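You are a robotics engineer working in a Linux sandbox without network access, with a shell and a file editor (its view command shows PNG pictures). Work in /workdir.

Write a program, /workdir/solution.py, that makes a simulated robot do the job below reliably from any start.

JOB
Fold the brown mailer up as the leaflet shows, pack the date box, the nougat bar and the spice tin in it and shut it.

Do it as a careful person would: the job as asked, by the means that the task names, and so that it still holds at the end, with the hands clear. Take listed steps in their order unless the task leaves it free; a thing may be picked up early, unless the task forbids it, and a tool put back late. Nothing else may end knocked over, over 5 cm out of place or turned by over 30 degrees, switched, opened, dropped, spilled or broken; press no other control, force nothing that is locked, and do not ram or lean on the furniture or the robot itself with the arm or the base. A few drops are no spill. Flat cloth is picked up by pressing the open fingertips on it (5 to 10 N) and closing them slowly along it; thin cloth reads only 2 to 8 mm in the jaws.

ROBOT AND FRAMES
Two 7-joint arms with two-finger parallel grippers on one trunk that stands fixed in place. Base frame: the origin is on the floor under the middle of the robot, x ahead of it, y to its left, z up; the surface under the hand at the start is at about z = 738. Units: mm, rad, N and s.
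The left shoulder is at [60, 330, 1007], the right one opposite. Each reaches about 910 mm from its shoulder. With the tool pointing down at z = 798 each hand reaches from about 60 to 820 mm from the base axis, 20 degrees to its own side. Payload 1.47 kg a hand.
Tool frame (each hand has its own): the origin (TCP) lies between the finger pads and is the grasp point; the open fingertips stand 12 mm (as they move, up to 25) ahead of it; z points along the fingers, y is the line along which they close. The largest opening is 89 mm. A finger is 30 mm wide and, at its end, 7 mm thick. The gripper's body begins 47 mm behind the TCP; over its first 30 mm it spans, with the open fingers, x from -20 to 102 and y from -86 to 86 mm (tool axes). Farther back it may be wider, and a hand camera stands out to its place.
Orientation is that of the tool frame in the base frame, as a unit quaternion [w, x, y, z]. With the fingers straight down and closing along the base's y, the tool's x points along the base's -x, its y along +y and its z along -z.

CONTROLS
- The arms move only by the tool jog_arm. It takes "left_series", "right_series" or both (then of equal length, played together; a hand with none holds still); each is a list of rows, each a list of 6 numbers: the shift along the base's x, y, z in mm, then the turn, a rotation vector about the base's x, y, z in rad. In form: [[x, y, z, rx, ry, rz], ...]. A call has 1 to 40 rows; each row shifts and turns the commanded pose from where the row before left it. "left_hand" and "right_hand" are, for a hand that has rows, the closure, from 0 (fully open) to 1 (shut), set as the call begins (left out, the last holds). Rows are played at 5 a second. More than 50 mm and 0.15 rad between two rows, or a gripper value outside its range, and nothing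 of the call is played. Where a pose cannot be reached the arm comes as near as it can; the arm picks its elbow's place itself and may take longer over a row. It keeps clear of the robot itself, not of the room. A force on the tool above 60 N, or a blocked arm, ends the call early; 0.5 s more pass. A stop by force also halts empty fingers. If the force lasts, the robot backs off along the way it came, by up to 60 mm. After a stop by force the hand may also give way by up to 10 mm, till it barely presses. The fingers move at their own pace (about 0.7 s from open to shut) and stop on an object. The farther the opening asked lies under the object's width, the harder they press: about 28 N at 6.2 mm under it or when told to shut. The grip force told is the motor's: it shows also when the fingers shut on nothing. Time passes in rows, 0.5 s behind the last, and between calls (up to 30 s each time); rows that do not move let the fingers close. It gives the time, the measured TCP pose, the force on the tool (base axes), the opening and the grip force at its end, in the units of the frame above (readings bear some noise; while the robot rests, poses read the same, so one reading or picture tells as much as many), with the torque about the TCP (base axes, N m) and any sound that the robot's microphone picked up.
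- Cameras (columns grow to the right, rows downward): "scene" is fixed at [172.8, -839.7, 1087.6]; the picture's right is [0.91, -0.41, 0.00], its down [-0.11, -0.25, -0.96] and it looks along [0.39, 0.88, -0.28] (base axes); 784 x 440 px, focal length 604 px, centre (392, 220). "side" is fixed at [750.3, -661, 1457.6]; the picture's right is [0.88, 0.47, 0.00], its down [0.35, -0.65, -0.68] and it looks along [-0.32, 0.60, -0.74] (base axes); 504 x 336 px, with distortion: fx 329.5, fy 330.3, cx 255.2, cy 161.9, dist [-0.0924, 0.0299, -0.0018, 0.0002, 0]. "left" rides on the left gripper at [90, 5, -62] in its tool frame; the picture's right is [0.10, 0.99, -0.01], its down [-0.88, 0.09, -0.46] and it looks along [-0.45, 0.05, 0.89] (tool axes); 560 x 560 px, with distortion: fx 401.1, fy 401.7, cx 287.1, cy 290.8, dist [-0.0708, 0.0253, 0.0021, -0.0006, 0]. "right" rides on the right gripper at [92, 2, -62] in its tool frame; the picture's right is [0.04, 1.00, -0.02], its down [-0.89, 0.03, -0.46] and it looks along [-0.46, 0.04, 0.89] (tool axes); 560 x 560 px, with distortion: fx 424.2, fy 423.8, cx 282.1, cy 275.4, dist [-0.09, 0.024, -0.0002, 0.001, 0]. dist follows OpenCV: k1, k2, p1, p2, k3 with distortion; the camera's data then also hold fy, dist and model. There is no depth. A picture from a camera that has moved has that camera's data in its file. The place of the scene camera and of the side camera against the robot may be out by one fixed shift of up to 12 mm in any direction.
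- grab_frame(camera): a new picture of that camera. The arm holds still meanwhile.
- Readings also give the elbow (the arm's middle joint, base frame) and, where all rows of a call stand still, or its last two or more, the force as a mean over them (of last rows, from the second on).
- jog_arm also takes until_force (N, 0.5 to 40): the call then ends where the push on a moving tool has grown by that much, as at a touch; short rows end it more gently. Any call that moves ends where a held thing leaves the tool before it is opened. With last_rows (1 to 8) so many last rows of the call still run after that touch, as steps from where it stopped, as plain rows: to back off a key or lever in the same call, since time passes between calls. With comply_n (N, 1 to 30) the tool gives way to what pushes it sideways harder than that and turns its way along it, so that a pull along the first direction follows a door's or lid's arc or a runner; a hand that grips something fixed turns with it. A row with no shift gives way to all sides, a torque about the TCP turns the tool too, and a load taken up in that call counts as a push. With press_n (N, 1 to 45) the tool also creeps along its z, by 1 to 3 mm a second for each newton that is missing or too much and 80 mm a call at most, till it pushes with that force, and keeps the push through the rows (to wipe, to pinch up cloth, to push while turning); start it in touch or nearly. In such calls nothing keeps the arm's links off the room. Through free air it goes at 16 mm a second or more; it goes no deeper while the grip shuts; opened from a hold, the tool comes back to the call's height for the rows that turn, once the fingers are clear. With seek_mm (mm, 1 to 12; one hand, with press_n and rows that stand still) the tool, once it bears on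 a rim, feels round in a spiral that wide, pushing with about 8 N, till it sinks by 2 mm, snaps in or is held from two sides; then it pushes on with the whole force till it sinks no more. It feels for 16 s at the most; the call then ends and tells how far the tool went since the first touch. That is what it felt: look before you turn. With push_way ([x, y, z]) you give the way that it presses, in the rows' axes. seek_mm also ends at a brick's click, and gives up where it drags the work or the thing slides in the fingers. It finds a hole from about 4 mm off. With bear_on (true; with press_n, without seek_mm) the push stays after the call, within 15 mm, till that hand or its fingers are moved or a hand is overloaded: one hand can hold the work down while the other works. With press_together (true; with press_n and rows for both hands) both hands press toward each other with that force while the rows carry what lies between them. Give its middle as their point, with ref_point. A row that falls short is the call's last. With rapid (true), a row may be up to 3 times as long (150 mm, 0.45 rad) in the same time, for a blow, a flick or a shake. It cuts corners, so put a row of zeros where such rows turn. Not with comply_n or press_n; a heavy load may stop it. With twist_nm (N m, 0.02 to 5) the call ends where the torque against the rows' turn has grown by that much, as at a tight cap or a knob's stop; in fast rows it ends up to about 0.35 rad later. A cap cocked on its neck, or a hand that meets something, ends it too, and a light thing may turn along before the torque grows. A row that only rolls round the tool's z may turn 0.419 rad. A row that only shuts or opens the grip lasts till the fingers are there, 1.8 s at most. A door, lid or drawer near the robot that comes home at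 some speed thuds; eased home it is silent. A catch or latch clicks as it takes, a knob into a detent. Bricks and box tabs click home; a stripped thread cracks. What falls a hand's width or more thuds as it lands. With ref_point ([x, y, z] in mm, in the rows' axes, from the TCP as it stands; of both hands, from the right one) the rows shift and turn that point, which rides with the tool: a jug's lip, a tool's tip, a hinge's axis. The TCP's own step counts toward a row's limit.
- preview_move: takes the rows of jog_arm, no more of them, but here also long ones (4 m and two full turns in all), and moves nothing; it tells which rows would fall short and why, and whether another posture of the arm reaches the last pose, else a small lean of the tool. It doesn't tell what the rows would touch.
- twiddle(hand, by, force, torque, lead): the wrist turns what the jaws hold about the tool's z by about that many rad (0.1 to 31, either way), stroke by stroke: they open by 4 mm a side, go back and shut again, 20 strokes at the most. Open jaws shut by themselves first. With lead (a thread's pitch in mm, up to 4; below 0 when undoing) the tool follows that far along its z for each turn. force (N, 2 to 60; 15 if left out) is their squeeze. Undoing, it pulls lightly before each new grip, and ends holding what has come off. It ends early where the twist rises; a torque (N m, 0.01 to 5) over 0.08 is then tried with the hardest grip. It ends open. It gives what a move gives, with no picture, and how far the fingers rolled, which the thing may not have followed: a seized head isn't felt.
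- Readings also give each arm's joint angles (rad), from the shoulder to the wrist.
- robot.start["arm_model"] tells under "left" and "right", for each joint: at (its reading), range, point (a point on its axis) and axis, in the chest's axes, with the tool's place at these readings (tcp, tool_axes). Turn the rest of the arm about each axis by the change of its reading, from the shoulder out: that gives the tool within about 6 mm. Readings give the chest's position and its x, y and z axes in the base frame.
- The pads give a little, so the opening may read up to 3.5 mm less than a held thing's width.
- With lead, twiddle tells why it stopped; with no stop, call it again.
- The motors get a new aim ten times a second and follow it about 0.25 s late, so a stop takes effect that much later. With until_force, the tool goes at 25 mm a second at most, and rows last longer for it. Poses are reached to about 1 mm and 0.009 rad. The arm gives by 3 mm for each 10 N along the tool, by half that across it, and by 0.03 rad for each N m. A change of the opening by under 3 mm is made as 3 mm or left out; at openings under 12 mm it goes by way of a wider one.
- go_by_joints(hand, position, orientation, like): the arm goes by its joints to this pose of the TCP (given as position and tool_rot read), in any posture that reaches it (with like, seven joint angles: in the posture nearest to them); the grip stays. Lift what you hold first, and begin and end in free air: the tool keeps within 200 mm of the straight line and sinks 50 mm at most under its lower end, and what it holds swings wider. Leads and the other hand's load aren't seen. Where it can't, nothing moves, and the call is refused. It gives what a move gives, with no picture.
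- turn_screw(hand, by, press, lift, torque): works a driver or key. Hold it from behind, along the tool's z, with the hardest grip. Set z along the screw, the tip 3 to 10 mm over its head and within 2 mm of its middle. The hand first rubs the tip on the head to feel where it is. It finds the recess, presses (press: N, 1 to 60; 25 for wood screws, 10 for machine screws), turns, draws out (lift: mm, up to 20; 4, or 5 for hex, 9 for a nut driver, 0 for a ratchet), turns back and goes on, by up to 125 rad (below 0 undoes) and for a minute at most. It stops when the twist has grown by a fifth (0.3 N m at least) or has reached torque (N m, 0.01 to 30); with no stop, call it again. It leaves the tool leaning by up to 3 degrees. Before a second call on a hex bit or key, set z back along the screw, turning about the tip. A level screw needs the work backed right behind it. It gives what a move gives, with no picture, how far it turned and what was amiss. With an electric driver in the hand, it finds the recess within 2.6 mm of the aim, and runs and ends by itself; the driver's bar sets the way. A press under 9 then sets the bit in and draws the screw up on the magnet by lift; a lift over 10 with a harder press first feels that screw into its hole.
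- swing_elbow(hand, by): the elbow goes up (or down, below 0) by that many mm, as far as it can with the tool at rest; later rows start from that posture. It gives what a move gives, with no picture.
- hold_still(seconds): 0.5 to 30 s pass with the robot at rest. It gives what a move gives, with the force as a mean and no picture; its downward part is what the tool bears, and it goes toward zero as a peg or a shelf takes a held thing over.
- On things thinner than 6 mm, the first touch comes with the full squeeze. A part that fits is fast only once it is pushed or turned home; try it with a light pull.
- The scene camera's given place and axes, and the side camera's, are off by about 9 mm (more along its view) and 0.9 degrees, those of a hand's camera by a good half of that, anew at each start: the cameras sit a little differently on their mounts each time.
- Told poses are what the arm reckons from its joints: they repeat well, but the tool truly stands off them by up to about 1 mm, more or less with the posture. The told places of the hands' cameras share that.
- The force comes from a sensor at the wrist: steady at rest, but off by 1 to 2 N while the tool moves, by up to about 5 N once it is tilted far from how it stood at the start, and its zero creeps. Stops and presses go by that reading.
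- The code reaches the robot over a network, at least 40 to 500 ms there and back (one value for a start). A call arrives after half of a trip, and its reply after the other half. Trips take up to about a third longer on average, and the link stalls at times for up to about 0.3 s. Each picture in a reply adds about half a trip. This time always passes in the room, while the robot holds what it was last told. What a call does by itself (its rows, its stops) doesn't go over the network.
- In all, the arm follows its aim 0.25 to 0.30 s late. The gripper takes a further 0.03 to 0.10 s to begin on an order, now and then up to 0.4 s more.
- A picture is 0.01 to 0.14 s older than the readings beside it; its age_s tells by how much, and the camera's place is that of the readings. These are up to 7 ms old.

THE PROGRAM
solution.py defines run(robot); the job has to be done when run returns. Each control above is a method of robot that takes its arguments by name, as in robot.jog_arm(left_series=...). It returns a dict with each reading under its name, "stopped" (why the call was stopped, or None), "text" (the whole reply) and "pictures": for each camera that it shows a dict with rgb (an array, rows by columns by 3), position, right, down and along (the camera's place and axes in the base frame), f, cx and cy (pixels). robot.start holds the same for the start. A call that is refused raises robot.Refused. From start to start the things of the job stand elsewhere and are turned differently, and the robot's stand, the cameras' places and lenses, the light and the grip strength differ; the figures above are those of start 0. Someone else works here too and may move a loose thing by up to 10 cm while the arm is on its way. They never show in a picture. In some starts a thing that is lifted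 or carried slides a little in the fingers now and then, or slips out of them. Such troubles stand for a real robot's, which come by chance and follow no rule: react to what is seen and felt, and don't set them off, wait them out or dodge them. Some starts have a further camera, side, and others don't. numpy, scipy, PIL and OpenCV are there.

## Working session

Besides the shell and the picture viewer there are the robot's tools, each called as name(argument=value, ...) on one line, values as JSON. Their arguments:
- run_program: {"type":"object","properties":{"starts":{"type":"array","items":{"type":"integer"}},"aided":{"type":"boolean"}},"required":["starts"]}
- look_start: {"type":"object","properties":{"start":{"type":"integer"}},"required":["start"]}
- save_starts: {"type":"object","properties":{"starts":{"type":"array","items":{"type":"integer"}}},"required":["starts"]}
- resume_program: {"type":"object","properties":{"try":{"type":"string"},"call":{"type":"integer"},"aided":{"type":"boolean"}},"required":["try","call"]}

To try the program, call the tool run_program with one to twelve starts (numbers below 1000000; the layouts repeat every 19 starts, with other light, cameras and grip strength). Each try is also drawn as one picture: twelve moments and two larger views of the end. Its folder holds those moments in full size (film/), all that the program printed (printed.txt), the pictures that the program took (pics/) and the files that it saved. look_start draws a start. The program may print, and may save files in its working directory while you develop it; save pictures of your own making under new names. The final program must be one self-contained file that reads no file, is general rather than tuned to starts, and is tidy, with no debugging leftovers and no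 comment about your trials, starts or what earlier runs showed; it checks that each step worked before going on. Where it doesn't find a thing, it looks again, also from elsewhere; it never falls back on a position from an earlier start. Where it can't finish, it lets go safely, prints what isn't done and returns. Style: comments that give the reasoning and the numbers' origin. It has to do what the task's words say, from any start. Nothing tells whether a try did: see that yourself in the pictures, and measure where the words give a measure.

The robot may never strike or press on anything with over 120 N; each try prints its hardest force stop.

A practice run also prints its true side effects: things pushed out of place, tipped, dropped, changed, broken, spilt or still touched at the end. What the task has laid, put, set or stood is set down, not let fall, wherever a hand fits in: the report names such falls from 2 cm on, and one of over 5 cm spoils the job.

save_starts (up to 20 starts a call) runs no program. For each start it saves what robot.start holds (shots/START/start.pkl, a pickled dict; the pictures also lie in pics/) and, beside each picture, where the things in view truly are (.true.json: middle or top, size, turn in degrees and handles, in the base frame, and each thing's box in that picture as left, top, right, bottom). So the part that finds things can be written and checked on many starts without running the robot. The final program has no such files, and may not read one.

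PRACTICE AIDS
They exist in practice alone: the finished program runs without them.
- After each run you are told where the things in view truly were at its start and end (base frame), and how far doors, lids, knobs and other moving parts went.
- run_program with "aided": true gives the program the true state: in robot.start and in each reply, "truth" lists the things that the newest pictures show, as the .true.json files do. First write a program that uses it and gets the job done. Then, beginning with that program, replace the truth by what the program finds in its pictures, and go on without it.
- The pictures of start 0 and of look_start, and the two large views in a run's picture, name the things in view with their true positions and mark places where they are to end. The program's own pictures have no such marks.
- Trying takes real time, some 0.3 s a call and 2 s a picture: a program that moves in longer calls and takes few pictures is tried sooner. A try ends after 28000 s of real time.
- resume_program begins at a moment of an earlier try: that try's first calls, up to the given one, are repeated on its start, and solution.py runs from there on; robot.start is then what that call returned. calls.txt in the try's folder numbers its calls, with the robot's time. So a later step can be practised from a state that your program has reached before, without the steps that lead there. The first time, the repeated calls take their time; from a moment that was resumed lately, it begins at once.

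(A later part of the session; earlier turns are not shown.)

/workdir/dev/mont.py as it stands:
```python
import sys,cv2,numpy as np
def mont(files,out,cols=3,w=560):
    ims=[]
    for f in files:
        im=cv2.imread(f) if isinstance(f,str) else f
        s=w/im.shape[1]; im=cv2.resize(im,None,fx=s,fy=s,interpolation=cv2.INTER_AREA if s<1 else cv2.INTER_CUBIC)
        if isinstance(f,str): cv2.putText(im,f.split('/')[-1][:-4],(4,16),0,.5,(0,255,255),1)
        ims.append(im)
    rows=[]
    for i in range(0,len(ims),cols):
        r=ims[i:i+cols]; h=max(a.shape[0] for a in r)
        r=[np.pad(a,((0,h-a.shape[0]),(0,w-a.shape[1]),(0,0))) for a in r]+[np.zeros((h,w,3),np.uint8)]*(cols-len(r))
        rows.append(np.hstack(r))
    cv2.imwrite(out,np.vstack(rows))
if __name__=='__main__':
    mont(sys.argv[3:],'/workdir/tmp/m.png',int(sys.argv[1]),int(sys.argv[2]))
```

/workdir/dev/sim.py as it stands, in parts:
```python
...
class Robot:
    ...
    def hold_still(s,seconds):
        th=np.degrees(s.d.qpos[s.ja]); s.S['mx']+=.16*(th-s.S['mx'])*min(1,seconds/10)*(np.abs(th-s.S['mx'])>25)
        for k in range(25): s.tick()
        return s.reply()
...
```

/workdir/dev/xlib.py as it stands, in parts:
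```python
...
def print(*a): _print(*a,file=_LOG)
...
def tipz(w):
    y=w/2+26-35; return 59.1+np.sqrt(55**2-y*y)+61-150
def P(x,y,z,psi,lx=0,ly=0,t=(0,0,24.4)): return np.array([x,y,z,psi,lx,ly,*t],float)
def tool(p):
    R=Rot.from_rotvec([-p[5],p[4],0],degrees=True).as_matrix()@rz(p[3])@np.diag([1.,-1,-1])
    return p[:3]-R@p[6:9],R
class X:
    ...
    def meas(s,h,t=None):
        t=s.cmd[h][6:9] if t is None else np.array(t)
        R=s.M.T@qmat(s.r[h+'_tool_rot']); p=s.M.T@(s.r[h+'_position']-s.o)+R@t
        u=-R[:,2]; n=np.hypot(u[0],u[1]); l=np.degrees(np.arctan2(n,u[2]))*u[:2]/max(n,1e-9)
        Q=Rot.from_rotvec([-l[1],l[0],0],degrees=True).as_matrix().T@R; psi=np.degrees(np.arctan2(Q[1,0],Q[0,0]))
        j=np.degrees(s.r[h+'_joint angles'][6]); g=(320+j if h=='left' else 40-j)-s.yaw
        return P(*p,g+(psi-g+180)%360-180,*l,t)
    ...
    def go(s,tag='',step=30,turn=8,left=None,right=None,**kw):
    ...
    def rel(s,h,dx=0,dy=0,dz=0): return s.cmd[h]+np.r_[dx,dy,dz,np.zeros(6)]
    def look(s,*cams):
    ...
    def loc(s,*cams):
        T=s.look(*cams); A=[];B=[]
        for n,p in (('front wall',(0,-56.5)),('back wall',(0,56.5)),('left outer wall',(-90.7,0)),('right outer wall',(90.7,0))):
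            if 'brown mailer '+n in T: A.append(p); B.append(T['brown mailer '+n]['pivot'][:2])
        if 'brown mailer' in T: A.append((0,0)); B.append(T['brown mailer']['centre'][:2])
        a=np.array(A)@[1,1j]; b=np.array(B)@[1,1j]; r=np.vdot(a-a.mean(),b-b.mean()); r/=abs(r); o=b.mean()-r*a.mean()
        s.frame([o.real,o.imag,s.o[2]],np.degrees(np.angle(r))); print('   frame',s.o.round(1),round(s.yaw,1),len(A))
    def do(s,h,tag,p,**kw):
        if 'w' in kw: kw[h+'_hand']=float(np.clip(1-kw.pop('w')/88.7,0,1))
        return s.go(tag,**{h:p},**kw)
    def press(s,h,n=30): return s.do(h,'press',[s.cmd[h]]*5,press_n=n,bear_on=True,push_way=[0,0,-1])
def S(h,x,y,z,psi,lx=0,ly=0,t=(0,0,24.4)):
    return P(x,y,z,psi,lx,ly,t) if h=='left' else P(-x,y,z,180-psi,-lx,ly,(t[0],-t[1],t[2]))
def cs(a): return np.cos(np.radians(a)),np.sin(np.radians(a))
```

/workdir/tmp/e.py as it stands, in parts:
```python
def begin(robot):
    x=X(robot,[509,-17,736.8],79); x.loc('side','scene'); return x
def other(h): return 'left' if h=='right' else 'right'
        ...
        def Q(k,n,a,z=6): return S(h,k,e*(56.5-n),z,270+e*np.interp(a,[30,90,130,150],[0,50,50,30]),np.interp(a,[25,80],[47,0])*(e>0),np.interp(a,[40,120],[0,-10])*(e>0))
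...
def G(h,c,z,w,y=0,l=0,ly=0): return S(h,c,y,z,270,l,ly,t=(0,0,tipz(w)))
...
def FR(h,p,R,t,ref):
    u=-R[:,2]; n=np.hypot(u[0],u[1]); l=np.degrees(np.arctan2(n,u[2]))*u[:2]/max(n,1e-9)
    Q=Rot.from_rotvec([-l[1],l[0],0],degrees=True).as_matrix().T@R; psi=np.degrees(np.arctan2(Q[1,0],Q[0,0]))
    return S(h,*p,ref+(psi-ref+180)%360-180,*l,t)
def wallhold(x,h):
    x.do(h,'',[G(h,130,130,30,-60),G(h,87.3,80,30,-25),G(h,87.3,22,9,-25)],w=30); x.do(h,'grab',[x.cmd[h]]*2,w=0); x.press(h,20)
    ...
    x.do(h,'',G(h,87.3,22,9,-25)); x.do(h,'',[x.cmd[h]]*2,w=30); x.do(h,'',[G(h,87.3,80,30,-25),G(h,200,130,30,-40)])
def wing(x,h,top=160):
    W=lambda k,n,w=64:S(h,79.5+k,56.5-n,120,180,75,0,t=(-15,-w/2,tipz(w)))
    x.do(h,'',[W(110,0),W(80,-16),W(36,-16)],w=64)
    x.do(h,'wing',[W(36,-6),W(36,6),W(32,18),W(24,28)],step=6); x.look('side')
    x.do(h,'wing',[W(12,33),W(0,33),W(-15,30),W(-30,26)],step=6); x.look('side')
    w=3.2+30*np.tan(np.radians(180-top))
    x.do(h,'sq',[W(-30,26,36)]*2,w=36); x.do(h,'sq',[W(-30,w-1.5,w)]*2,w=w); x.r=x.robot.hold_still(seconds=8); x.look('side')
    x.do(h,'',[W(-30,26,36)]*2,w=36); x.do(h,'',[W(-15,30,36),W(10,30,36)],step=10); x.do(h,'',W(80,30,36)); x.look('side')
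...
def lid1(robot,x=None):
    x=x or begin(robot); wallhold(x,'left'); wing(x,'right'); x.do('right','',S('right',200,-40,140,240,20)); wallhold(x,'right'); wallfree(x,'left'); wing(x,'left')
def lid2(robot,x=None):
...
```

View /workdir/tmp/m.png

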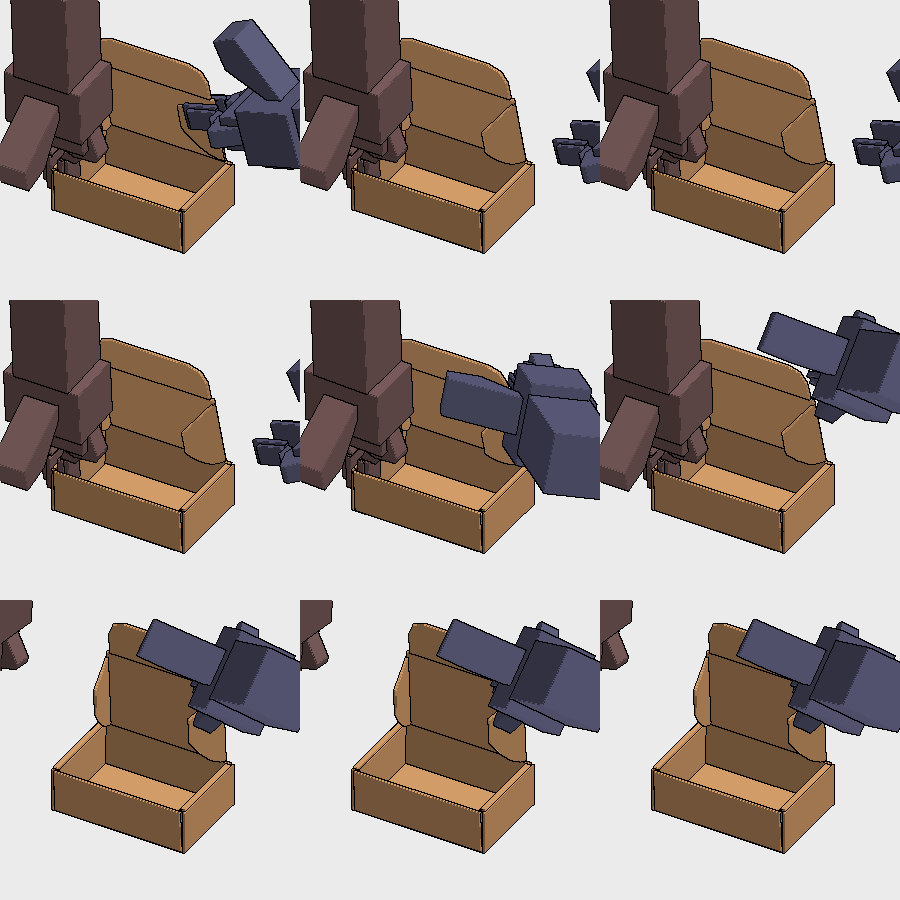

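```bash
cd /workdir && python - <<'E'
s=open('/workdir/tmp/e.py').read()
a=s.index('def wallhold'); b=s.index('def wing')
s=s[:a]+'''def K(h,u,z): return S(h,u,-56.5,z,360)
def wallhold(x,h):
    x.do(h,'',[S(h,150,-70,130,330),K(h,40,80),K(h,40,25)],w=30); x.do(h,'grab',[x.cmd[h]]*2,w=0); x.press(h,20)
def wallfree(x,h):
    x.do(h,'',x.meas(h)); x.do(h,'',[x.cmd[h]]*2,w=30); x.do(h,'',[K(h,40,80),K(h,200,130)])
'''+s[b:]
s=s.replace("x.do(h,'',[W(110,0),W(80,-16),W(36,-16)],w=64)","x.do(h,'',[S(h,210,-60,140,270,20),W(110,10),W(80,-16),W(36,-16)],w=64)")
s=s.replace("x.do('right','',S('right',200,-40,140,240,20)); wallhold(x,'right'); wallfree(x,'left');","x.do('right','',S('right',200,-40,140,240,20)); wallfree(x,'left'); wallhold(x,'right');")
s=s.replace("top=160","top=152")
open('/workdir/tmp/e.py','w').write(s)
E
cat > dev/lf <<'E'
#!/bin/bash
sed -E 's/ (BW|FW|.BE|.FE|.IW|.OW|.WT)=[0-9]+//g'
E
chmod +x dev/lf; dev/ls lid1 lid2 --load s5 --save s6 --view=-60,35 | dev/lf
```

```text
   angles [([505.0, -16.0, 738.0], 77, 0)]
   frame [504.9 -15.8 736.8] 77.3 5
grab t191 L[40.0 -56.5 25.0]F[0.0 -0.1 0.0]w2.9  L-pad/FW:10 L+pad/FW:13
press t193 L[40.0 -56.5 24.8]F[-0.0 0.0 20.0]w2.9  L+pad/FW:13 L-pad/FW:9
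 t199 R[-121.7 73.0 120.4]F[-9.4 1.0 1.0]w64.3  R+pad/LLW:13
wing t202 R[-105.5 27.9 121.2]F[-3.1 -0.8 2.9]w64.2  R+pad/LLW:10
   angles LLW=61 L=2 [([505.0, -11.0, 738.0], 76, 0)]
wing t204 R[-50.3 29.9 120.2]F[-1.2 -0.9 0.4]w64.1  R+pad/LLW:4
   angles LLW=128 L=-3 [([505.0, -13.0, 738.0], 77, 0)]
sq t205 R[-50.0 30.3 120.3]F[-0.7 -0.2 0.8]w36.3  R+pad/LLW:5 R-pad/lid:5
sq t206 R[-50.1 39.9 120.4]F[-1.0 1.5 1.1]w19.7  R-pad/lid:5 R+pad/LLW:4
   angles LLW=155 L=4 [([505.0, -13.0, 738.0], 77, 0)]
 t208 R[-50.2 30.2 120.2]F[-1.1 -0.4 0.4]w36.1  R-pad/lid:1 R+pad/LLW:2
 t209 R[-89.5 26.5 120.0]w36.0  R-pad/lid:2 R+pad/LLW:2
   angles LLW=101 [([505.0, -14.0, 738.0], 77, 0)]
 t214 L[40.6 -56.4 24.2]F[-0.0 -0.1 20.6]w2.9  L+pad/FW:13 L-pad/FW:13
 t215 L[40.7 -56.3 16.9]w30.0  L+pad/FW:7 L-pad/FW:7
grab t223 R[-40.0 -56.5 25.0]w2.9  R+pad/FW:8 R-pad/FW:8
press t225 R[-40.0 -56.5 24.9]F[0.0 0.1 20.0]w2.9  R+pad/FW:7 R-pad/FW:7
 t233 L[121.3 72.8 120.2]F[8.8 0.7 0.4]w64.3  L-fing/RLW:9
wing t236 L[106.1 29.5 119.9]F[4.0 1.7 -0.4]w64.0  L-fing/RLW:9 L-pad/RLW:5 Rbody/LLW:1
   angles LLW=101 L=8 RLW=45 [([506.0, -17.0, 739.0], 77, 1)]
wing t238 L[50.3 29.9 120.1]F[1.2 -0.9 0.4]w64.1  L-pad/RLW:6 Rbody/LLW:1
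   angles LLW=100 L=-3 RLW=130 [([504.0, -17.0, 738.0], 78, 0)]
sq t239 L[49.8 30.3 120.3]F[0.3 -0.2 0.8]w36.4  L-pad/RLW:5 L+pad/lid:5
sq t240 L[49.9 39.8 120.3]F[0.6 1.3 1.0]w19.7  L+pad/lid:6 L-pad/RLW:4
   angles LLW=100 L=4 RLW=156 [([505.0, -16.0, 738.0], 77, 0)]
 t242 L[50.2 30.3 120.2]F[1.1 -0.2 0.4]w36.3  L+pad/lid:2 L-pad/RLW:2
 t243 L[89.5 26.5 120.0]w36.0  L+pad/lid:3 L-pad/RLW:3
   angles LLW=100 RLW=102 [([505.0, -15.0, 738.0], 77, 0)]
   angles LLW=100 RLW=102 [([505.0, -15.0, 738.0], 77, 0)]
   frame [505.  -15.1 736.8] 77.2 5
pinch t248 L[31.9 56.8 193.4]F[-0.1 0.5 0.0]w2.8  L+pad/TF:11 L-pad/TF:13
tf t252 L[32.5 102.9 162.0]F[-0.3 -14.2 50.8]w2.5  L+pad/TF:26 L-pad/TF:42 L-root/RLW:84
   angles LLW=100 L=-28 RLW=104 TF=98 [([501.0, -11.0, 738.0], 78, 0)]
back t254 L[32.1 86.6 177.8]F[0.0 0.9 4.9]w2.8  L+pad/TF:20 L-pad/TF:21 L-root/RLW:77 Rwrist/Lcam:3
 t255 L[32.0 86.0 176.1]w30.0  L+pad/TF:8 L-pad/TF:7
   angles LLW=100 L=-16 RLW=102 TF=57 [([505.0, -13.0, 738.0], 77, 0)]
 t257 R[-39.6 -55.7 24.3]F[-1.5 0.0 19.1]w2.9  R+pad/FW:8 R-pad/FW:7
 t258 R[-38.7 -55.8 17.5]w30.0  R+pad/FW:7 R-pad/FW:10
   angles LLW=100 L=-15 RLW=102 TF=57 [([504.0, -13.0, 738.0], 77, 0)]
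```

```bash
cd /workdir
python - <<'E'
s=open('/workdir/tmp/e.py').read()
s=s[:s.index('def K(h')]+'''def K(h,u,z): return S(h,u,-56.5,z,360,22)
def wallhold(x,h):
    x.do(h,'',[S(h,170,-70,130,330),K(h,45,85),K(h,35,28)],w=30); x.do(h,'grab',[x.cmd[h]]*2,w=0); x.press(h,20)
def wallfree(x,h):
    x.do(h,'',[x.rel(h,dz=8)]*2,w=30); x.do(h,'',[K(h,45,85),K(h,200,130)])
def wing(x,h,top=150):
    W=lambda k,n,w=64:S(h,79.5+k,56.5-n,138,180,80,0,t=(15,-w/2,tipz(w)))
    def A(a,r):
        c,s=cs(a); b=np.interp(a,[30,50],[1,0]); return W(r*c+1.5*s-8.5*b,r*s-1.5*c-6.5-6.8*b)
    x.do(h,'',[S(h,230,-50,140,270,20),W(110,0),W(70,-28),W(28,-28)],w=64)
    x.do(h,'wing',[A(a,np.interp(a,[30,50],[37,30])) for a in range(0,91,15)],step=8); x.look('side')
    x.do(h,'wing',[A(105,32),A(120,36),W(-30,24)],step=8); x.look('side')
    w=3.2+30*np.tan(np.radians(180-top))
    x.do(h,'sq',[W(-30,24,36)]*2,w=36); x.do(h,'sq',[W(-30,w-1.5,w)]*2,w=w); x.r=x.robot.hold_still(seconds=8); x.look('side')
    x.do(h,'',[W(-30,26,36)]*2,w=36); x.do(h,'',[W(-15,30,36),W(10,30,36)],step=10); x.do(h,'',W(80,30,36)); x.look('side')
def T(h,l,a,d=0):
    R0=tool(P(0,0,0,180,62,0))[1]; R=Rot.from_euler('x',l+a,degrees=True).as_matrix(); c,s=cs(l)
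    return FR(h,np.array([0,56.5-110*s,59.4+110*c])+R@[42+d,0,29+d*.5],R@R0,(0,0,24.4),220)
def tuck(x,h):
    x.do(h,'',[S(h,200,0,170,230,30),T(h,0,0,70),T(h,0,0)],w=40); x.do(h,'pinch',[x.cmd[h]]*2,w=0)
    x.do(h,'tf',[T(h,-12*f,125*f) for f in np.linspace(.1,1,10)]); x.r=x.robot.hold_still(seconds=8); x.look('side')
    x.do(h,'back',[T(h,-12+12*f,125-50*f) for f in np.linspace(.2,1,5)]); x.do(h,'',[x.cmd[h]]*2,w=20); x.do(h,'',T(h,0,75,110)); x.look('side')
def lidback(x,h):
    x.do(h,'',[T(h,0,72,110),T(h,0,72,50),T(h,0,72)],w=20); x.do(h,'pinch',[x.cmd[h]]*2,w=0)
    x.do(h,'tf',[T(h,-60*f,75) for f in np.linspace(.2,1,5)]); x.r=x.robot.hold_still(seconds=4); x.look('side')
    x.do(h,'back',[T(h,-45,75),T(h,-33,75)]); x.do(h,'',[x.cmd[h]]*2,w=20); x.do(h,'',T(h,-33,75,90)); x.look('side')
def lid1(robot,x=None):
    x=x or begin(robot); wallhold(x,'right'); tuck(x,'left'); wing(x,'left'); x.do('left','',S('left',220,-40,140,260,20)); wallfree(x,'right')
def lid2(robot,x=None):
    x=x or begin(robot); x.loc('side'); wallhold(x,'left'); wing(x,'right'); lidback(x,'right'); wallfree(x,'left'); x.do('right','',S('right',220,0,160,260,10)); x.look('side','scene')
def run(robot):
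    x=begin(robot); lid1(robot,x); lid2(robot,x)
'''
open('/workdir/tmp/e.py','w').write(s)
E
dev/ls lid1 lid2 --load s5 --save s6 --view=-60,35 | dev/lf
```

```text
   angles [([505.0, -16.0, 738.0], 77, 0)]
   frame [504.9 -15.8 736.8] 77.3 5
grab t191 R[-35.0 -56.5 28.0]F[-0.1 -0.1 0.0]w2.9  R+pad/FW:10 R-pad/FW:14
press t193 R[-35.0 -56.5 27.7]F[-0.0 0.0 20.0]w2.9  R+pad/FW:14 R-pad/FW:14
pinch t199 L[41.9 56.8 198.5]F[-0.1 0.4 0.1]w2.8  L+pad/TF:9 L-pad/TF:13
tf t203 L[42.2 51.7 156.3]F[0.4 -1.5 1.9]w2.7  L+pad/TF:13 L-pad/TF:19
   angles L=-6 TF=122 [([504.0, -15.0, 738.0], 77, 0)]
back t206 L[42.3 28.8 177.1]F[0.4 0.5 0.5]w2.7  L+pad/TF:12 L-pad/TF:16
 t207 L[42.0 28.5 176.9]w20.0  L+pad/TF:9 L-pad/TF:8
   angles L=2 TF=73 [([505.0, -15.0, 738.0], 77, 0)]
wing t219 L[84.0 33.9 137.3]F[4.6 1.6 -1.8]w64.0  L-fing/RLW:4 Rbody/TF:3 L-pad/RLW:6
   angles L=5 RLW=79 TF=70 [([505.0, -16.0, 740.0], 78, 1)]
wing t221 L[51.0 32.1 138.2]F[2.3 -0.5 0.4]w64.1  L-pad/RLW:8 Rbody/TF:2
   angles L=-2 RLW=133 TF=70 [([504.0, -17.0, 738.0], 78, 0)]
sq t222 L[50.8 32.2 138.2]F[2.0 -0.4 0.4]w36.1  L-pad/RLW:3
sq t223 L[51.1 38.3 138.2]F[2.5 1.4 0.6]w21.1  L+pad/lid:6 L-pad/RLW:4
   angles L=2 RLW=147 TF=70 [([505.0, -17.0, 738.0], 77, 0)]
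 t224 L[50.5 30.2 138.1]F[1.5 -0.4 0.3]w36.1  L+pad/lid:1 L-pad/RLW:2
 t226 L[89.5 26.5 138.0]w36.0  L-pad/RLW:2 L+pad/lid:2
   angles RLW=93 TF=70 [([505.0, -16.0, 738.0], 77, 0)]
 t232 R[-35.0 -56.5 28.6]w30.0  R+pad/FW:7 R-pad/FW:7
   angles RLW=93 TF=70 [([505.0, -16.0, 738.0], 77, 0)]
   frame [505.  -15.6 736.8] 77.3 5
   angles RLW=93 TF=70 [([505.0, -16.0, 738.0], 77, 0)]
   frame [505.  -15.6 736.8] 77.3 5
grab t239 L[35.0 -56.5 28.0]F[0.0 0.0 -0.1]w2.9  L+pad/FW:8 L-pad/FW:9
press t241 L[35.0 -56.5 27.9]F[-0.1 -0.0 20.0]w2.8  L+pad/FW:7 L-pad/FW:7
wing t252 R[-83.9 33.8 137.3]F[-4.4 1.4 -1.8]w64.0  R+fing/LLW:3 Lbody/TF:2 R+pad/LLW:6
   angles LLW=78 L=4 RLW=93 TF=68 [([505.0, -14.0, 739.0], 77, 1)]
wing t253 R[-51.1 32.1 138.1]F[-2.5 -0.5 0.3]w64.1  R+pad/LLW:7 Lbody/TF:2
   angles LLW=133 L=-2 RLW=93 TF=68 [([505.0, -13.0, 738.0], 77, 0)]
sq t254 R[-50.8 32.2 138.2]F[-2.0 -0.4 0.4]w36.1  R+pad/LLW:3
sq t255 R[-51.2 38.3 138.2]F[-2.6 1.3 0.6]w21.0  R-pad/lid:6 R+pad/LLW:4
   angles LLW=146 L=2 RLW=93 TF=68 [([506.0, -14.0, 738.0], 77, 0)]
 t257 R[-50.5 30.2 138.1]F[-1.6 -0.4 0.3]w36.1  R-pad/lid:1 R+pad/LLW:2
 t258 R[-89.5 26.5 138.0]w36.0  R+pad/LLW:1 R-pad/lid:2
   angles LLW=92 RLW=93 TF=68 [([506.0, -14.0, 738.0], 77, 0)]
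pinch t264 R[-41.8 28.8 179.7]F[0.3 -0.2 3.6]w2.8  R-pad/TF:13 R+pad/TF:12
tf t266 R[-42.7 146.5 143.8]F[-1.1 3.4 3.6]w2.7  R+pad/TF:14 R-pad/TF:23
   angles LLW=92 L=-59 RLW=93 TF=78 [([507.0, -15.0, 738.0], 78, 0)]
back t268 R[-42.2 97.7 174.3]F[-0.4 1.1 2.8]w2.8  R+pad/TF:12 R-pad/TF:13
 t269 R[-42.0 97.0 173.2]w20.0  R+pad/TF:10 R-pad/TF:8
   angles LLW=92 L=-33 RLW=93 TF=73 [([506.0, -15.0, 738.0], 77, 0)]
 t271 L[35.0 -56.5 28.8]w30.0  L+pad/FW:7 L-pad/FW:7
   angles LLW=92 L=-33 RLW=93 TF=73 [([506.0, -15.0, 738.0], 77, 0)]
```

```bash
cd /workdir && python - <<'E'
s=open('/workdir/tmp/e.py').read()
s=s.replace("K(h,45,85),K(h,35,28)","K(h,55,85),K(h,48,33)").replace("[K(h,45,85),K(h,200,130)]","[K(h,55,85),K(h,200,130)]")
s=s[:s.index('def run(robot)')]+'''def close(robot,x=None,h='right'):
    x=x or begin(robot); o=other(h)
    Hd=lambda u,z:S(o,u,0,z,180,82,0,t=(-15,0,tipz(50)))
    def C(a,sl,w,lean=0,dy=0,dz=0):
        c,s=cs(a); return S(h,0,56.5-sl*c+1.5*s+dy,59.4+sl*s+1.5*c+dz,360,0,lean,t=(0,-w/2,tipz(w)))
    def sl(a,th,w=56):
        c,s=cs(a); c2,s2=cs(th-a); return 110-(w-1.5/s-1.5/s2)/(c/s+c2/s2)/s-1.5*c/s
    x.go('',**{o:[S(o,220,-30,130,270,20),Hd(130,80),Hd(88,68)],h:[S(h,220,40,240,300),C(120,185,88,25,15),C(120,85,88,25,15)],o+'_hand':1-50/88.7,h+'_hand':0}); x.press(o,30); x.look('side')
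    x.do(h,'lid',[C(a,np.interp(a,[38,70],[93,85]),88,np.interp(a,[70,120],[0,25])) for a in list(range(120,45,-10))+[38]],step=12); x.look('side')
    x.do(h,'w',[C(38,93,56)]*2,w=56)
    x.do(h,'bend',[C(38,sl(38,t),56) for t in range(60,121,10)]); x.look('side')
    x.do(h,'enter',[C(a,sl(a,min(120,a+90)),56) for a in (34,30,26,22,19)]); x.look('side')
    x.do(h,'down',[C(15,65,56),C(10,78,56),C(5,92,56)]); x.look('side')
    x.do(h,'home',C(-6,92,56),step=2,until_force=25); x.look('side')
    x.do(h,'',C(0,92,56,dz=70),step=12); x.look('side','scene')
    x.do(o,'',[Hd(88,80),Hd(150,100)]); x.look('side','scene',h)
def run(robot):
    x=begin(robot); lid1(robot,x); lid2(robot,x); x.loc('side'); close(robot,x)
'''
open('/workdir/tmp/e.py','w').write(s)
E
dev/ls close --load s6 --view=-150,15 | dev/lf
```

```text
   angles LLW=92 L=-33 RLW=93 TF=73 [([506.0, -15.0, 738.0], 77, 0)]
   frame [505.8 -15.1 736.8] 77.4 5
press t286 L[87.9 0.5 60.9]F[0.3 0.8 30.0]w50.0  L+pad/RWT:7 L-pad/RWT:8
   angles LLW=92 L=-31 RLW=93 TF=73 [([505.0, -15.0, 738.0], 77, 0)]
lid t291 R[0.0 -14.7 118.1]F[0.0 1.8 0.7]w88.7  R+pad/lid:1
   angles LLW=92 L=51 RLW=93 TF=72 [([505.0, -15.0, 738.0], 77, 0)]
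w t291 R[0.0 -15.2 118.2]F[0.0 1.1 1.0]w56.1  R+pad/lid:1
bend t293 R[0.1 17.1 91.3]F[0.1 -3.2 2.6]w56.4  R+pad/lid:3 R-pad/TF:3
   angles LLW=92 L=54 RLW=93 TF=113 [([503.0, -14.0, 738.0], 77, 0)]
enter t295 R[0.0 9.6 79.8]F[0.1 3.8 4.2]w57.3  R-pad/TF:5 R+pad/lid:6
   angles LLW=92 L=68 RLW=93 TF=107 [([504.0, -14.0, 738.0], 77, 0)]
down t296 R[0.0 -34.5 69.3]F[0.0 0.8 1.1]w56.1  R+pad/lid:5 R-pad/TF:4
   angles LLW=92 L=84 RLW=93 TF=95 [([504.0, -14.0, 738.0], 77, 0)]
home t298 R[-0.0 -35.2 57.2]F[-0.0 -0.6 15.4]w56.5  R+pad/lid:8
   angles LLW=92 L=92 RLW=93 TF=88 [([504.0, -14.0, 738.0], 77, 0)]
 t300 R[-0.0 -35.5 130.9]w56.0  R+pad/lid:6
   angles LLW=92 L=92 RLW=93 TF=88 [([504.0, -14.0, 738.0], 77, 0)]
 t301 L[150.0 0.0 81.9]w50.0  L+pad/RWT:6 L-pad/RWT:7
   angles LLW=92 L=91 RLW=93 TF=88 [([505.0, -15.0, 738.0], 77, 0)]
```

```bash
cd /workdir && python - <<'E'
s=open('/workdir/tmp/e.py').read()
s=s[:s.index('def run(robot)')]+'''def probe(x,h):
    w=50; Q=lambda d,z:G(h,92.2+w/2+d,z,w,-20)
    x.do(h,'',[G(h,190,120,w,-40),Q(12,70)],w=w)
    for d,z in ((10,62),(15,40),(19,30),(25,25),(33,20)):
        x.do(h,'',Q(d,z)); x.do(h,'probe%d'%d,Q(d,3),step=2,until_force=3); x.do(h,'',Q(d,z))
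    x.do(h,'',G(h,200,120,w,-20))
def run(robot):
    x=begin(robot); wallhold(x,'right'); probe(x,'left'); tuck(x,'left'); wing(x,'left'); x.do('left','',S('left',220,-40,140,260,20)); wallfree(x,'right'); lid2(robot,x); x.loc('side'); close(robot,x)
'''
open('/workdir/tmp/e.py','w').write(s)
E
cat dev/xlib.py tmp/e.py > solution.py
```

```text
(no output)
```

resume_program(try="022_start3", call=137, aided=true)

```text
start 3: the program ran to its end; ended at 538 s after 102 calls; force stops 1, the hardest at 68 N; side effects: parcel lid is still touched; picture: runs/023_start3/film.png
truly, at the start (base frame, mm): brown mailer middle [509.0, -17.0, 738.0], turned 79.0 degrees; date box middle [660.0, -304.0, 746.0], turned -171.0 degrees; brown mailer inside top [505.0, -17.0, 740.0], turned 79.0 degrees; nougat bar middle [598.0, 266.0, 745.0], turned 155.0 degrees; spice tin middle [515.0, -311.0, 746.0], turned -100.0 degrees; brown mailer right back ear middle [449.0, 109.0, 738.0], turned to 0.0 degrees (shut 90.0, open 0.0); brown mailer left inner wall middle [473.0, -198.0, 738.0], turned to 0.0 degrees (shut 90.0, open 0.0); brown mailer right outer wall middle [533.0, 100.0, 738.0], turned to -0.0 degrees (shut 90.0, open 0.0); brown mailer left wall top middle [479.0, -167.0, 738.0], turned to 0.0 degrees (shut 90.0, open 0.0); brown mailer right lid wing middle [362.0, 115.0, 738.0], turned to 0.0 degrees (shut 90.0, open 0.0); brown mailer right wall top middle [539.0, 132.0, 738.0], turned to 0.0 degrees (shut 90.0, open 0.0); brown mailer back wall middle [425.0, 0.0, 738.0], turned to -0.0 degrees (shut 90.0, open 0.0); brown mailer right inner wall middle [545.0, 163.0, 738.0], turned to 0.0 degrees (shut 90.0, open 0.0); brown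 mailer left outer wall middle [485.0, -135.0, 738.0], turned to -0.0 degrees (shut 90.0, open 0.0); brown mailer lid middle [343.0, 16.0, 738.0], turned to -0.0 degrees (shut 90.0, open 0.0); brown mailer left back ear middle [404.0, -111.0, 738.0], turned to 0.0 degrees (shut 90.0, open 0.0)
truly, at the end (base frame, mm): brown mailer middle [628.0, -25.0, 739.0], turned 88.0 degrees; brown mailer inside top [624.0, -25.0, 740.0], turned 88.0 degrees; nougat bar middle [598.0, 266.0, 745.0], turned 155.0 degrees; spice tin middle [515.0, -311.0, 746.0], turned -100.0 degrees; brown mailer tuck flap middle [582.0, -23.0, 916.0], turned to 72.9 degrees (shut 90.0, open 0.0); brown mailer lid middle [566.0, -23.0, 851.0], turned to -8.6 degrees (shut 90.0, open 0.0); brown mailer right lid wing middle [567.0, 78.0, 852.0], turned to -5.6 degrees (shut 90.0, open 0.0); brown mailer left lid wing middle [579.0, -115.0, 854.0], turned to 52.8 degrees (shut 90.0, open 0.0); brown mailer back wall middle [572.0, -23.0, 768.0], turned to 91.2 degrees (shut 90.0, open 0.0); brown mailer left wall top middle [625.0, -112.0, 796.0], turned to 92.5 degrees (shut 90.0, open 0.0); brown mailer right wall top middle [631.0, 63.0, 796.0], turned to 94.8 degrees (shut 90.0, open 0.0); brown mailer right outer wall middle [631.0, 66.0, 768.0], turned to 89.6 degrees (shut 90.0, open 0.0); brown mailer left back ear middle [594.0, -111.0, 766.0], turned to 89.5 degrees (shut 90.0, open 0.0); brown mailer right inner wall middle [631.0, 59.0, 767.0], turned to 84.5 degrees (shut 90.0, open 0.0); brown mailer left inner wall middle [625.0, -109.0, 768.0], turned to 86.8 degrees (shut 90.0, open 0.0); brown mailer left outer wall middle [625.0, -116.0, 768.0], turned to 89.5 degrees (shut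 90.0, open 0.0)
truly, parts that move: brown mailer right back ear turns from 90 (shut) to 0 (open) degrees: 0 at the start, 0 to 0 on the way, 0 at the end; brown mailer left inner wall turns from 90 (shut) to 0 (open) degrees: 0 at the start, 0 to 104.7 on the way, 86.8 at the end; brown mailer right outer wall turns from 90 (shut) to 0 (open) degrees: -0 at the start, -0 to 90.5 on the way, 89.6 at the end; brown mailer left wall top turns from 90 (shut) to 0 (open) degrees: 0 at the start, 0 to 98.2 on the way, 92.5 at the end; brown mailer right lid wing turns from 90 (shut) to 0 (open) degrees: 0 at the start, -14.7 to 92.3 on the way, -5.6 at the end; brown mailer right wall top turns from 90 (shut) to 0 (open) degrees: 0 at the start, 0 to 98.7 on the way, 94.8 at the end; brown mailer back wall turns from 90 (shut) to 0 (open) degrees: -0 at the start, -0 to 91.3 on the way, 91.2 at the end; brown mailer right inner wall turns from 90 (shut) to 0 (open) degrees: 0 at the start, 0 to 108.6 on the way, 84.5 at the end
```

```bash
cd /workdir && dev/lg 400 | dev/lf | cut -c1-200
```

```text
17:22
runs/023_start3
   angles TF=1 [([513.0, -18.0, 738.0], 78.0, 0)]
   frame [512.9 -18.3 736.8] 77.9 4
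grab t327 R[-47.6 -56.0 34.0]F[0.4 0.3 0.7]w3.2 
press t329 R[-47.3 -56.8 33.8]F[-3.7 4.9 19.5]w2.9 
probe10 t335 L[126.9 -19.0 53.7]F[-0.1 -0.2 0.4]w50.4 : touch
probe15 t338 L[129.6 -22.6 51.1]F[1.0 0.3 0.3]w50.4 : touch
probe19 t342 L[124.0 -23.2 47.6]F[2.0 1.0 1.6]w47.1 : touch
probe25 t348 L[143.0 -20.3 9.2]F[0.2 0.4 0.7]w50.0 : touch
probe33 t353 L[150.1 -20.4 3.1]F[-0.3 0.0 0.3]w50.0 
pinch t364 L[41.9 56.6 198.8]F[-1.4 -0.2 0.4]w2.9 
tf t369 L[42.6 51.4 156.6]F[-0.2 -2.4 0.5]w3.2 
   angles L=-7 TF=123 [([514.0, -18.0, 739.0], 78.0, 0)]
back t381 L[42.7 28.4 177.5]F[1.4 -0.6 0.3]w2.9 
   angles [([514.0, -18.0, 739.0], 78.0, 0)]
wing t396 L[84.7 32.6 137.4]F[4.2 0.7 0.6]w65.2 
   angles L=7 RLW=52 [([515.0, -18.0, 740.0], 78.0, 2)]
wing t399 L[53.5 31.1 137.1]F[4.7 -1.2 -0.9]w68.4 
   angles L=-2 RLW=89 TF=73 [([513.0, -19.0, 740.0], 80.0, 1)]
sq t401 L[52.9 31.1 137.3]F[3.8 -0.2 -0.2]w40.9 
sq t402 L[52.8 36.7 137.4]F[5.4 1.0 0.5]w31.5 
   angles RLW=92 TF=73 [([515.0, -19.0, 739.0], 79.0, 1)]
   angles L=1 RLW=53 [([516.0, -19.0, 739.0], 79.0, 0)]
   angles RLW=53 [([515.0, -19.0, 738.0], 79.0, 0)]
   frame [515.  -19.  736.8] 78.6 3
grab t433 L[47.9 -56.3 33.1]F[0.2 -0.3 0.4]w2.9 
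press t435 L[47.6 -57.5 33.0]F[2.7 6.9 19.7]w3.2 
wing t446 R[-83.9 31.5 138.0]F[-4.4 1.2 1.1]w65.2 
   angles LLW=47 L=8 RLW=53 [([517.0, -20.0, 740.0], 79.0, 2)]
wing t449 R[-52.5 29.8 136.9]F[-4.6 -0.8 -0.2]w68.4 
   angles LLW=89 L=-2 TF=73 [([516.0, -18.0, 740.0], 77.0, 1)]
sq t450 R[-51.9 30.5 137.4]F[-3.7 0.4 0.6]w40.9 
sq t452 R[-51.6 36.1 137.5]F[-4.0 1.3 0.8]w31.9 
   angles LLW=91 TF=73 [([518.0, -19.0, 739.0], 78.0, 1)]
   angles LLW=53 L=2 RLW=53 [([519.0, -19.0, 739.0], 78.0, 0)]
pinch t474 R[-42.4 29.4 178.2]F[0.6 -0.7 0.7]w2.9 
tf t477 R[-41.6 142.4 143.7]F[4.2 -4.8 -0.8]w3.2 
   angles LLW=53 L=-49 TF=68 [([519.0, -20.0, 738.0], 78.0, 0)]
back t485 R[-42.5 97.6 172.0]F[1.3 -3.2 -3.7]w3.2 
   angles LLW=53 RLW=53 [([519.0, -20.0, 739.0], 78.0, 0)]
   angles LLW=53 RLW=53 [([519.0, -20.0, 738.0], 78.0, 0)]
   angles LLW=53 RLW=53 [([519.0, -20.0, 738.0], 78.0, 0)]
   frame [518.7 -20.  736.8] 78.3 3
press t511 L[86.9 -1.2 60.8]F[4.8 6.9 28.2]w51.7 
   angles LLW=53 L=-26 RLW=53 TF=71 [([519.0, -20.0, 738.0], 78.0, 0)]
lid t515 L[84.7 -5.9 60.4]F[0.3 -4.2 30.3]w50.0 R[-3.0 48.0 144.9]F[-2.1 3.3 0.7]w88.7 : the held thing left the tool
lid t517 R[1.5 -11.5 126.6]F[-6.1 13.7 14.0]w89.7 
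   angles LLW=53 L=1 RLW=43 TF=75 [([596.0, 2.0, 738.0], 115.0, 0)]
w t519 R[-0.8 -17.9 119.8]F[-1.8 -0.1 3.1]w88.7 
bend t522 R[-2.9 13.0 106.6]F[-12.9 1.2 23.2]w88.7 
   angles LLW=53 L=-23 RLW=43 TF=116 [([594.0, 2.0, 747.0], 113.0, 5)]
enter t524 R[-4.8 -2.1 100.9]F[-19.1 2.2 33.3]w88.3 
   angles LLW=53 L=-15 RLW=43 TF=110 [([594.0, 1.0, 739.0], 113.0, 0)]
down t526 R[3.3 -17.2 106.0]F[-1.7 3.1 6.3]w80.4 stops so far: 1, the hardest at 68 N | : the force on the tool passed its limit at 68 N (the readings are from after the stop)
   angles LLW=53 L=-2 RLW=29 TF=110 [([595.0, -3.0, 738.0], 110.0, 0)]
home t530 R[7.0 -21.4 107.1]F[-3.0 2.7 3.2]w66.3 stops so far: 1, the hardest at 68 N | : touch
   angles LLW=53 L=2 RLW=18 TF=108 [([596.0, -4.0, 738.0], 108.0, 0)]
   angles LLW=53 L=-5 RLW=-15 TF=109 [([599.0, -20.0, 749.0], 104.0, 7)]
   angles LLW=53 L=-9 RLW=-6 TF=73 [([628.0, -25.0, 739.0], 88.0, 0)]
```

```bash
cd /workdir && ls runs/023_start3/pics/*.png | tr '\n' ' ' | sed 's/runs.023_start3.pics.//g'; ls runs/023_start3/film; python - <<'E'
import cv2,glob,sys
sys.path.insert(0,'dev'); from mont import mont
fs=sorted(glob.glob('runs/023_start3/pics/*side.png'))[2:8]
mont([cv2.imread(f)[110:250,170:330] for f in fs],'tmp/m.png',3,420)
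E
```

```text
171_side.png 172_scene.png 200_side.png 204_side.png 207_side.png 210_side.png 214_side.png 218_side.png 223_side.png 230_side.png 232_side.png 236_side.png 240_side.png 246_side.png 250_side.png 255_side.png 256_scene.png 257_side.png 260_side.png 263_side.png 266_side.png 268_side.png 271_side.png 273_side.png 275_side.png 276_scene.png 279_side.png 280_scene.png 281_right.png 00_242s.png
01_270s.png
02_289s.png
03_319s.png
04_356s.png
05_378s.png
06_422s.png
07_446s.png
08_499s.png
09_526s.png
10_533s.png
11_538s.png
```

View /workdir/tmp/m.png

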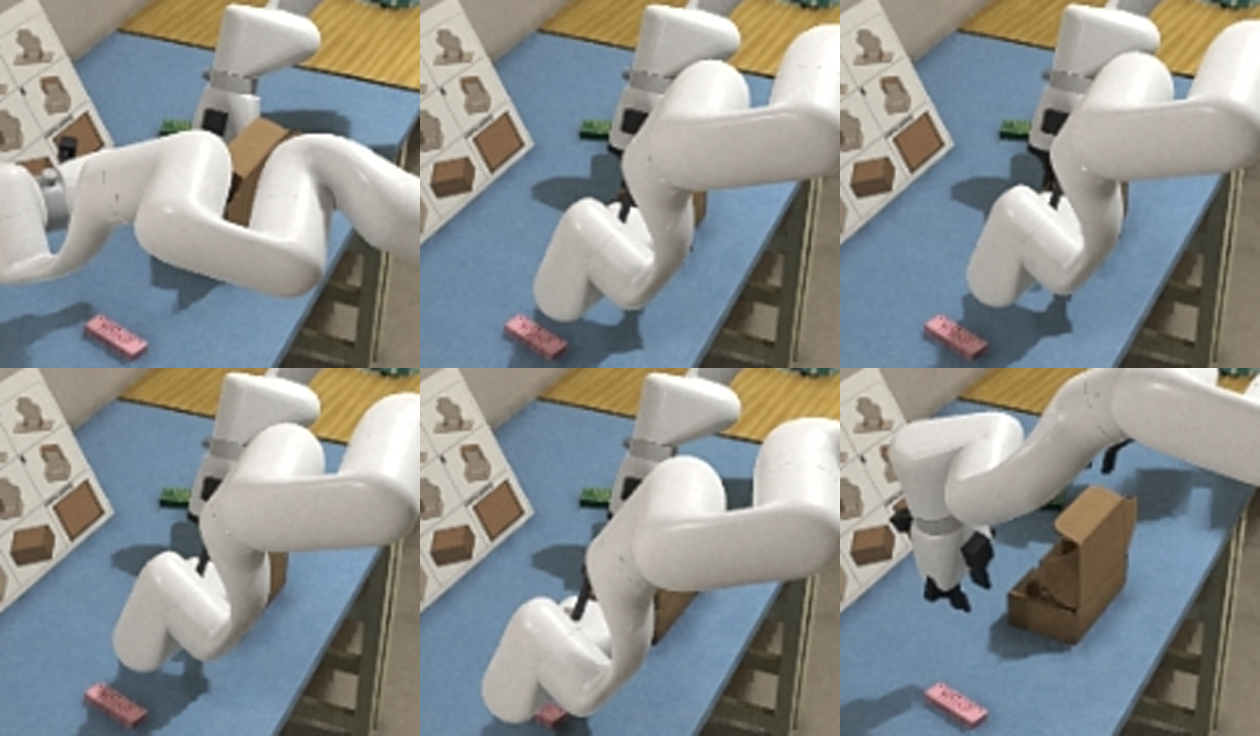

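View /workdir/runs/023_start3/film/07_446s.png

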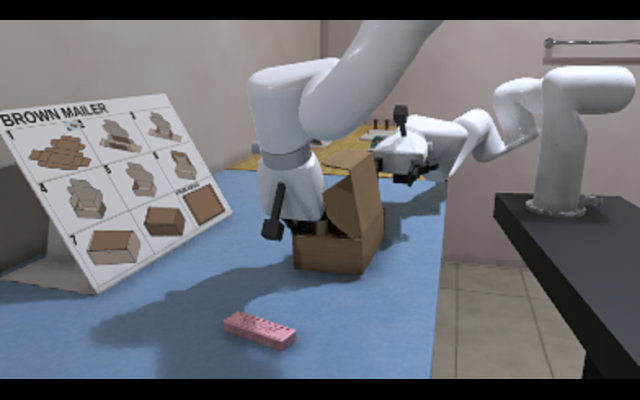

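```bash
cd /workdir && python - <<'E'
import json,glob
for f in sorted(glob.glob('shots/3/pics/*.true.json'))[:4]:
    for t in json.load(open(f)):
        if 'wing' in t['name']: print(f[-20:],t)
E
awk '$2>385 && $2<404' runs/023_start3/calls.txt
```

```text
169 393.4 s jog_arm
170 396.5 s jog_arm
171 396.8 s grab_frame
172 399.1 s jog_arm
173 399.4 s grab_frame
174 400.9 s jog_arm
175 402.1 s jog_armTraceback (most recent call last):
  File "<stdin>", line 4, in <module>
TypeError: string indices must be integers, not 'str'
```

```bash
cd /workdir && cp tmp/e.py tmp/e23.py && python - <<'E'
s=open('/workdir/tmp/e.py').read()
s=s[:s.index('def run(robot)')]+'''def run(robot):
    x=begin(robot); h='left'
    W=lambda k,n,w=64:S(h,79.5+k,56.5-n,138,180,80,0,t=(15,-w/2,tipz(w)))
    def A(a,r):
        c,s=cs(a); b=np.interp(a,[30,50],[1,0]); return W(r*c+1.5*s-8.5*b,r*s-1.5*c-6.5-6.8*b)
    x.look('side',h)
    for a in (30,60,90): x.do(h,'wing',[A(b,np.interp(b,[30,50],[37,30])) for b in (a-15,a)],step=8); x.look('side',h)
    x.do(h,'wing',[A(105,32)],step=8); x.look('side',h)
    x.do(h,'wing',[A(120,36),W(-30,24)],step=8); x.look('side',h); print(x.r['text'][:600])
'''
open('/workdir/tmp/e.py','w').write(s)
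E
cat dev/xlib.py tmp/e.py > solution.py
```

```text
(no output)
```

resume_program(try="023_start3", call=169, aided=true)

```text
start 3: the program ran to its end; ended at 409 s after 19 calls; force stops 0; side effects: parcel front is still touched; parcel right dust is still touched; picture: runs/024_start3/film.png
truly, at the start (base frame, mm): brown mailer middle [509.0, -17.0, 738.0], turned 79.0 degrees; date box middle [660.0, -304.0, 746.0], turned -171.0 degrees; brown mailer inside top [505.0, -17.0, 740.0], turned 79.0 degrees; nougat bar middle [598.0, 266.0, 745.0], turned 155.0 degrees; spice tin middle [515.0, -311.0, 746.0], turned -100.0 degrees; brown mailer right back ear middle [449.0, 109.0, 738.0], turned to 0.0 degrees (shut 90.0, open 0.0); brown mailer left inner wall middle [473.0, -198.0, 738.0], turned to 0.0 degrees (shut 90.0, open 0.0); brown mailer right outer wall middle [533.0, 100.0, 738.0], turned to -0.0 degrees (shut 90.0, open 0.0); brown mailer left wall top middle [479.0, -167.0, 738.0], turned to 0.0 degrees (shut 90.0, open 0.0); brown mailer right lid wing middle [362.0, 115.0, 738.0], turned to 0.0 degrees (shut 90.0, open 0.0); brown mailer right wall top middle [539.0, 132.0, 738.0], turned to 0.0 degrees (shut 90.0, open 0.0); brown mailer back wall middle [425.0, 0.0, 738.0], turned to -0.0 degrees (shut 90.0, open 0.0); brown mailer right inner wall middle [545.0, 163.0, 738.0], turned to 0.0 degrees (shut 90.0, open 0.0); brown mailer left outer wall middle [485.0, -135.0, 738.0], turned to -0.0 degrees (shut 90.0, open 0.0); brown mailer lid middle [343.0, 16.0, 738.0], turned to -0.0 degrees (shut 90.0, open 0.0); brown mailer left back ear middle [404.0, -111.0, 738.0], turned to 0.0 degrees (shut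 90.0, open 0.0)
truly, at the end (base frame, mm): brown mailer middle [514.0, -19.0, 739.0], turned 79.0 degrees; date box middle [660.0, -304.0, 746.0], turned -171.0 degrees; nougat bar middle [598.0, 266.0, 745.0], turned 155.0 degrees; brown mailer right lid wing middle [492.0, 67.0, 855.0], turned to 88.6 degrees (shut 90.0, open 0.0); brown mailer front wall middle [569.0, -29.0, 767.0], turned to 90.7 degrees (shut 90.0, open 0.0); brown mailer left wall top middle [498.0, -105.0, 797.0], turned to 92.6 degrees (shut 90.0, open 0.0); brown mailer left inner wall middle [499.0, -101.0, 768.0], turned to 86.7 degrees (shut 90.0, open 0.0); brown mailer left outer wall middle [497.0, -108.0, 768.0], turned to 89.5 degrees (shut 90.0, open 0.0); brown mailer lid middle [456.0, -8.0, 853.0], turned to -2.7 degrees (shut 90.0, open 0.0); brown mailer right wall top middle [531.0, 67.0, 797.0], turned to 88.0 degrees (shut 90.0, open 0.0); brown mailer tuck flap middle [478.0, -12.0, 916.0], turned to 72.9 degrees (shut 90.0, open 0.0); brown mailer right back ear middle [499.0, 73.0, 768.0], turned to 89.5 degrees (shut 90.0, open 0.0); brown mailer right inner wall middle [530.0, 63.0, 769.0], turned to 91.3 degrees (shut 90.0, open 0.0); brown mailer right outer wall middle [531.0, 70.0, 769.0], turned to 89.5 degrees (shut 90.0, open 0.0); brown mailer back wall middle [458.0, -9.0, 769.0], turned to 89.6 degrees (shut 90.0, open 0.0); brown mailer right front ear middle [561.0, 61.0, 766.0], turned to 89.5 degrees (shut 90.0, open 0.0)
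truly, parts that move: brown mailer right back ear turns from 90 (shut) to 0 (open) degrees: 0 at the start, 0 to 89.5 on the way, 89.5 at the end; brown mailer left inner wall turns from 90 (shut) to 0 (open) degrees: 0 at the start, 0 to 86.7 on the way, 86.7 at the end; brown mailer right outer wall turns from 90 (shut) to 0 (open) degrees: -0 at the start, -0 to 90.4 on the way, 89.5 at the end; brown mailer left wall top turns from 90 (shut) to 0 (open) degrees: 0 at the start, 0 to 92.7 on the way, 92.6 at the end; brown mailer right lid wing turns from 90 (shut) to 0 (open) degrees: 0 at the start, 0 to 88.6 on the way, 88.6 at the end; brown mailer right wall top turns from 90 (shut) to 0 (open) degrees: 0 at the start, 0 to 88.1 on the way, 88 at the end; brown mailer back wall turns from 90 (shut) to 0 (open) degrees: -0 at the start, -0 to 91.3 on the way, 89.6 at the end; brown mailer right inner wall turns from 90 (shut) to 0 (open) degrees: 0 at the start, 0 to 92.4 on the way, 91.3 at the end
```

```bash
cd /workdir && dev/lg 400 | dev/lf | cut -c1-200 | head -22; python dev/mont.py 3 400 runs/024*/pics/*left.png
```

```text
17:27
runs/024_start3
   angles [([514.0, -18.0, 739.0], 78.0, 0)]
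   frame [514.4 -17.8 736.8] 78.3 5
   angles TF=73 [([514.0, -18.0, 739.0], 78.0, 0)]
wing t398 L[103.8 52.9 138.1]F[0.8 1.1 0.5]w64.0 
   angles L=7 RLW=10 TF=73 [([515.0, -18.0, 740.0], 78.0, 1)]
wing t400 L[97.1 37.5 138.0]F[2.6 1.4 0.2]w64.4 
   angles L=9 RLW=27 TF=73 [([515.0, -18.0, 740.0], 78.0, 2)]
wing t402 L[84.7 31.8 137.8]F[4.9 0.4 0.7]w65.2 
   angles L=6 RLW=54 TF=73 [([515.0, -18.0, 740.0], 78.0, 1)]
wing t405 L[77.3 29.8 137.9]F[4.9 -0.3 0.2]w66.3 
   angles L=2 RLW=63 TF=73 [([515.0, -18.0, 739.0], 79.0, 1)]
wing t408 L[53.1 31.2 137.4]F[3.9 -1.1 -0.9]w68.8 
   angles L=-3 RLW=88 TF=73 [([514.0, -19.0, 739.0], 79.0, 1)]
time_s: 408.1
left_position: [467.7, 68.8, 862.9]
left_tool_rot: [-0.495, -0.486, 0.594, -0.407]
left_wrist_force: [1.9, 3.6, -0.9]
left_ft_torque: [0.04, 0.01, 0.05]
left_gripper_width: 68.8
left_finger_force: 1.4
```

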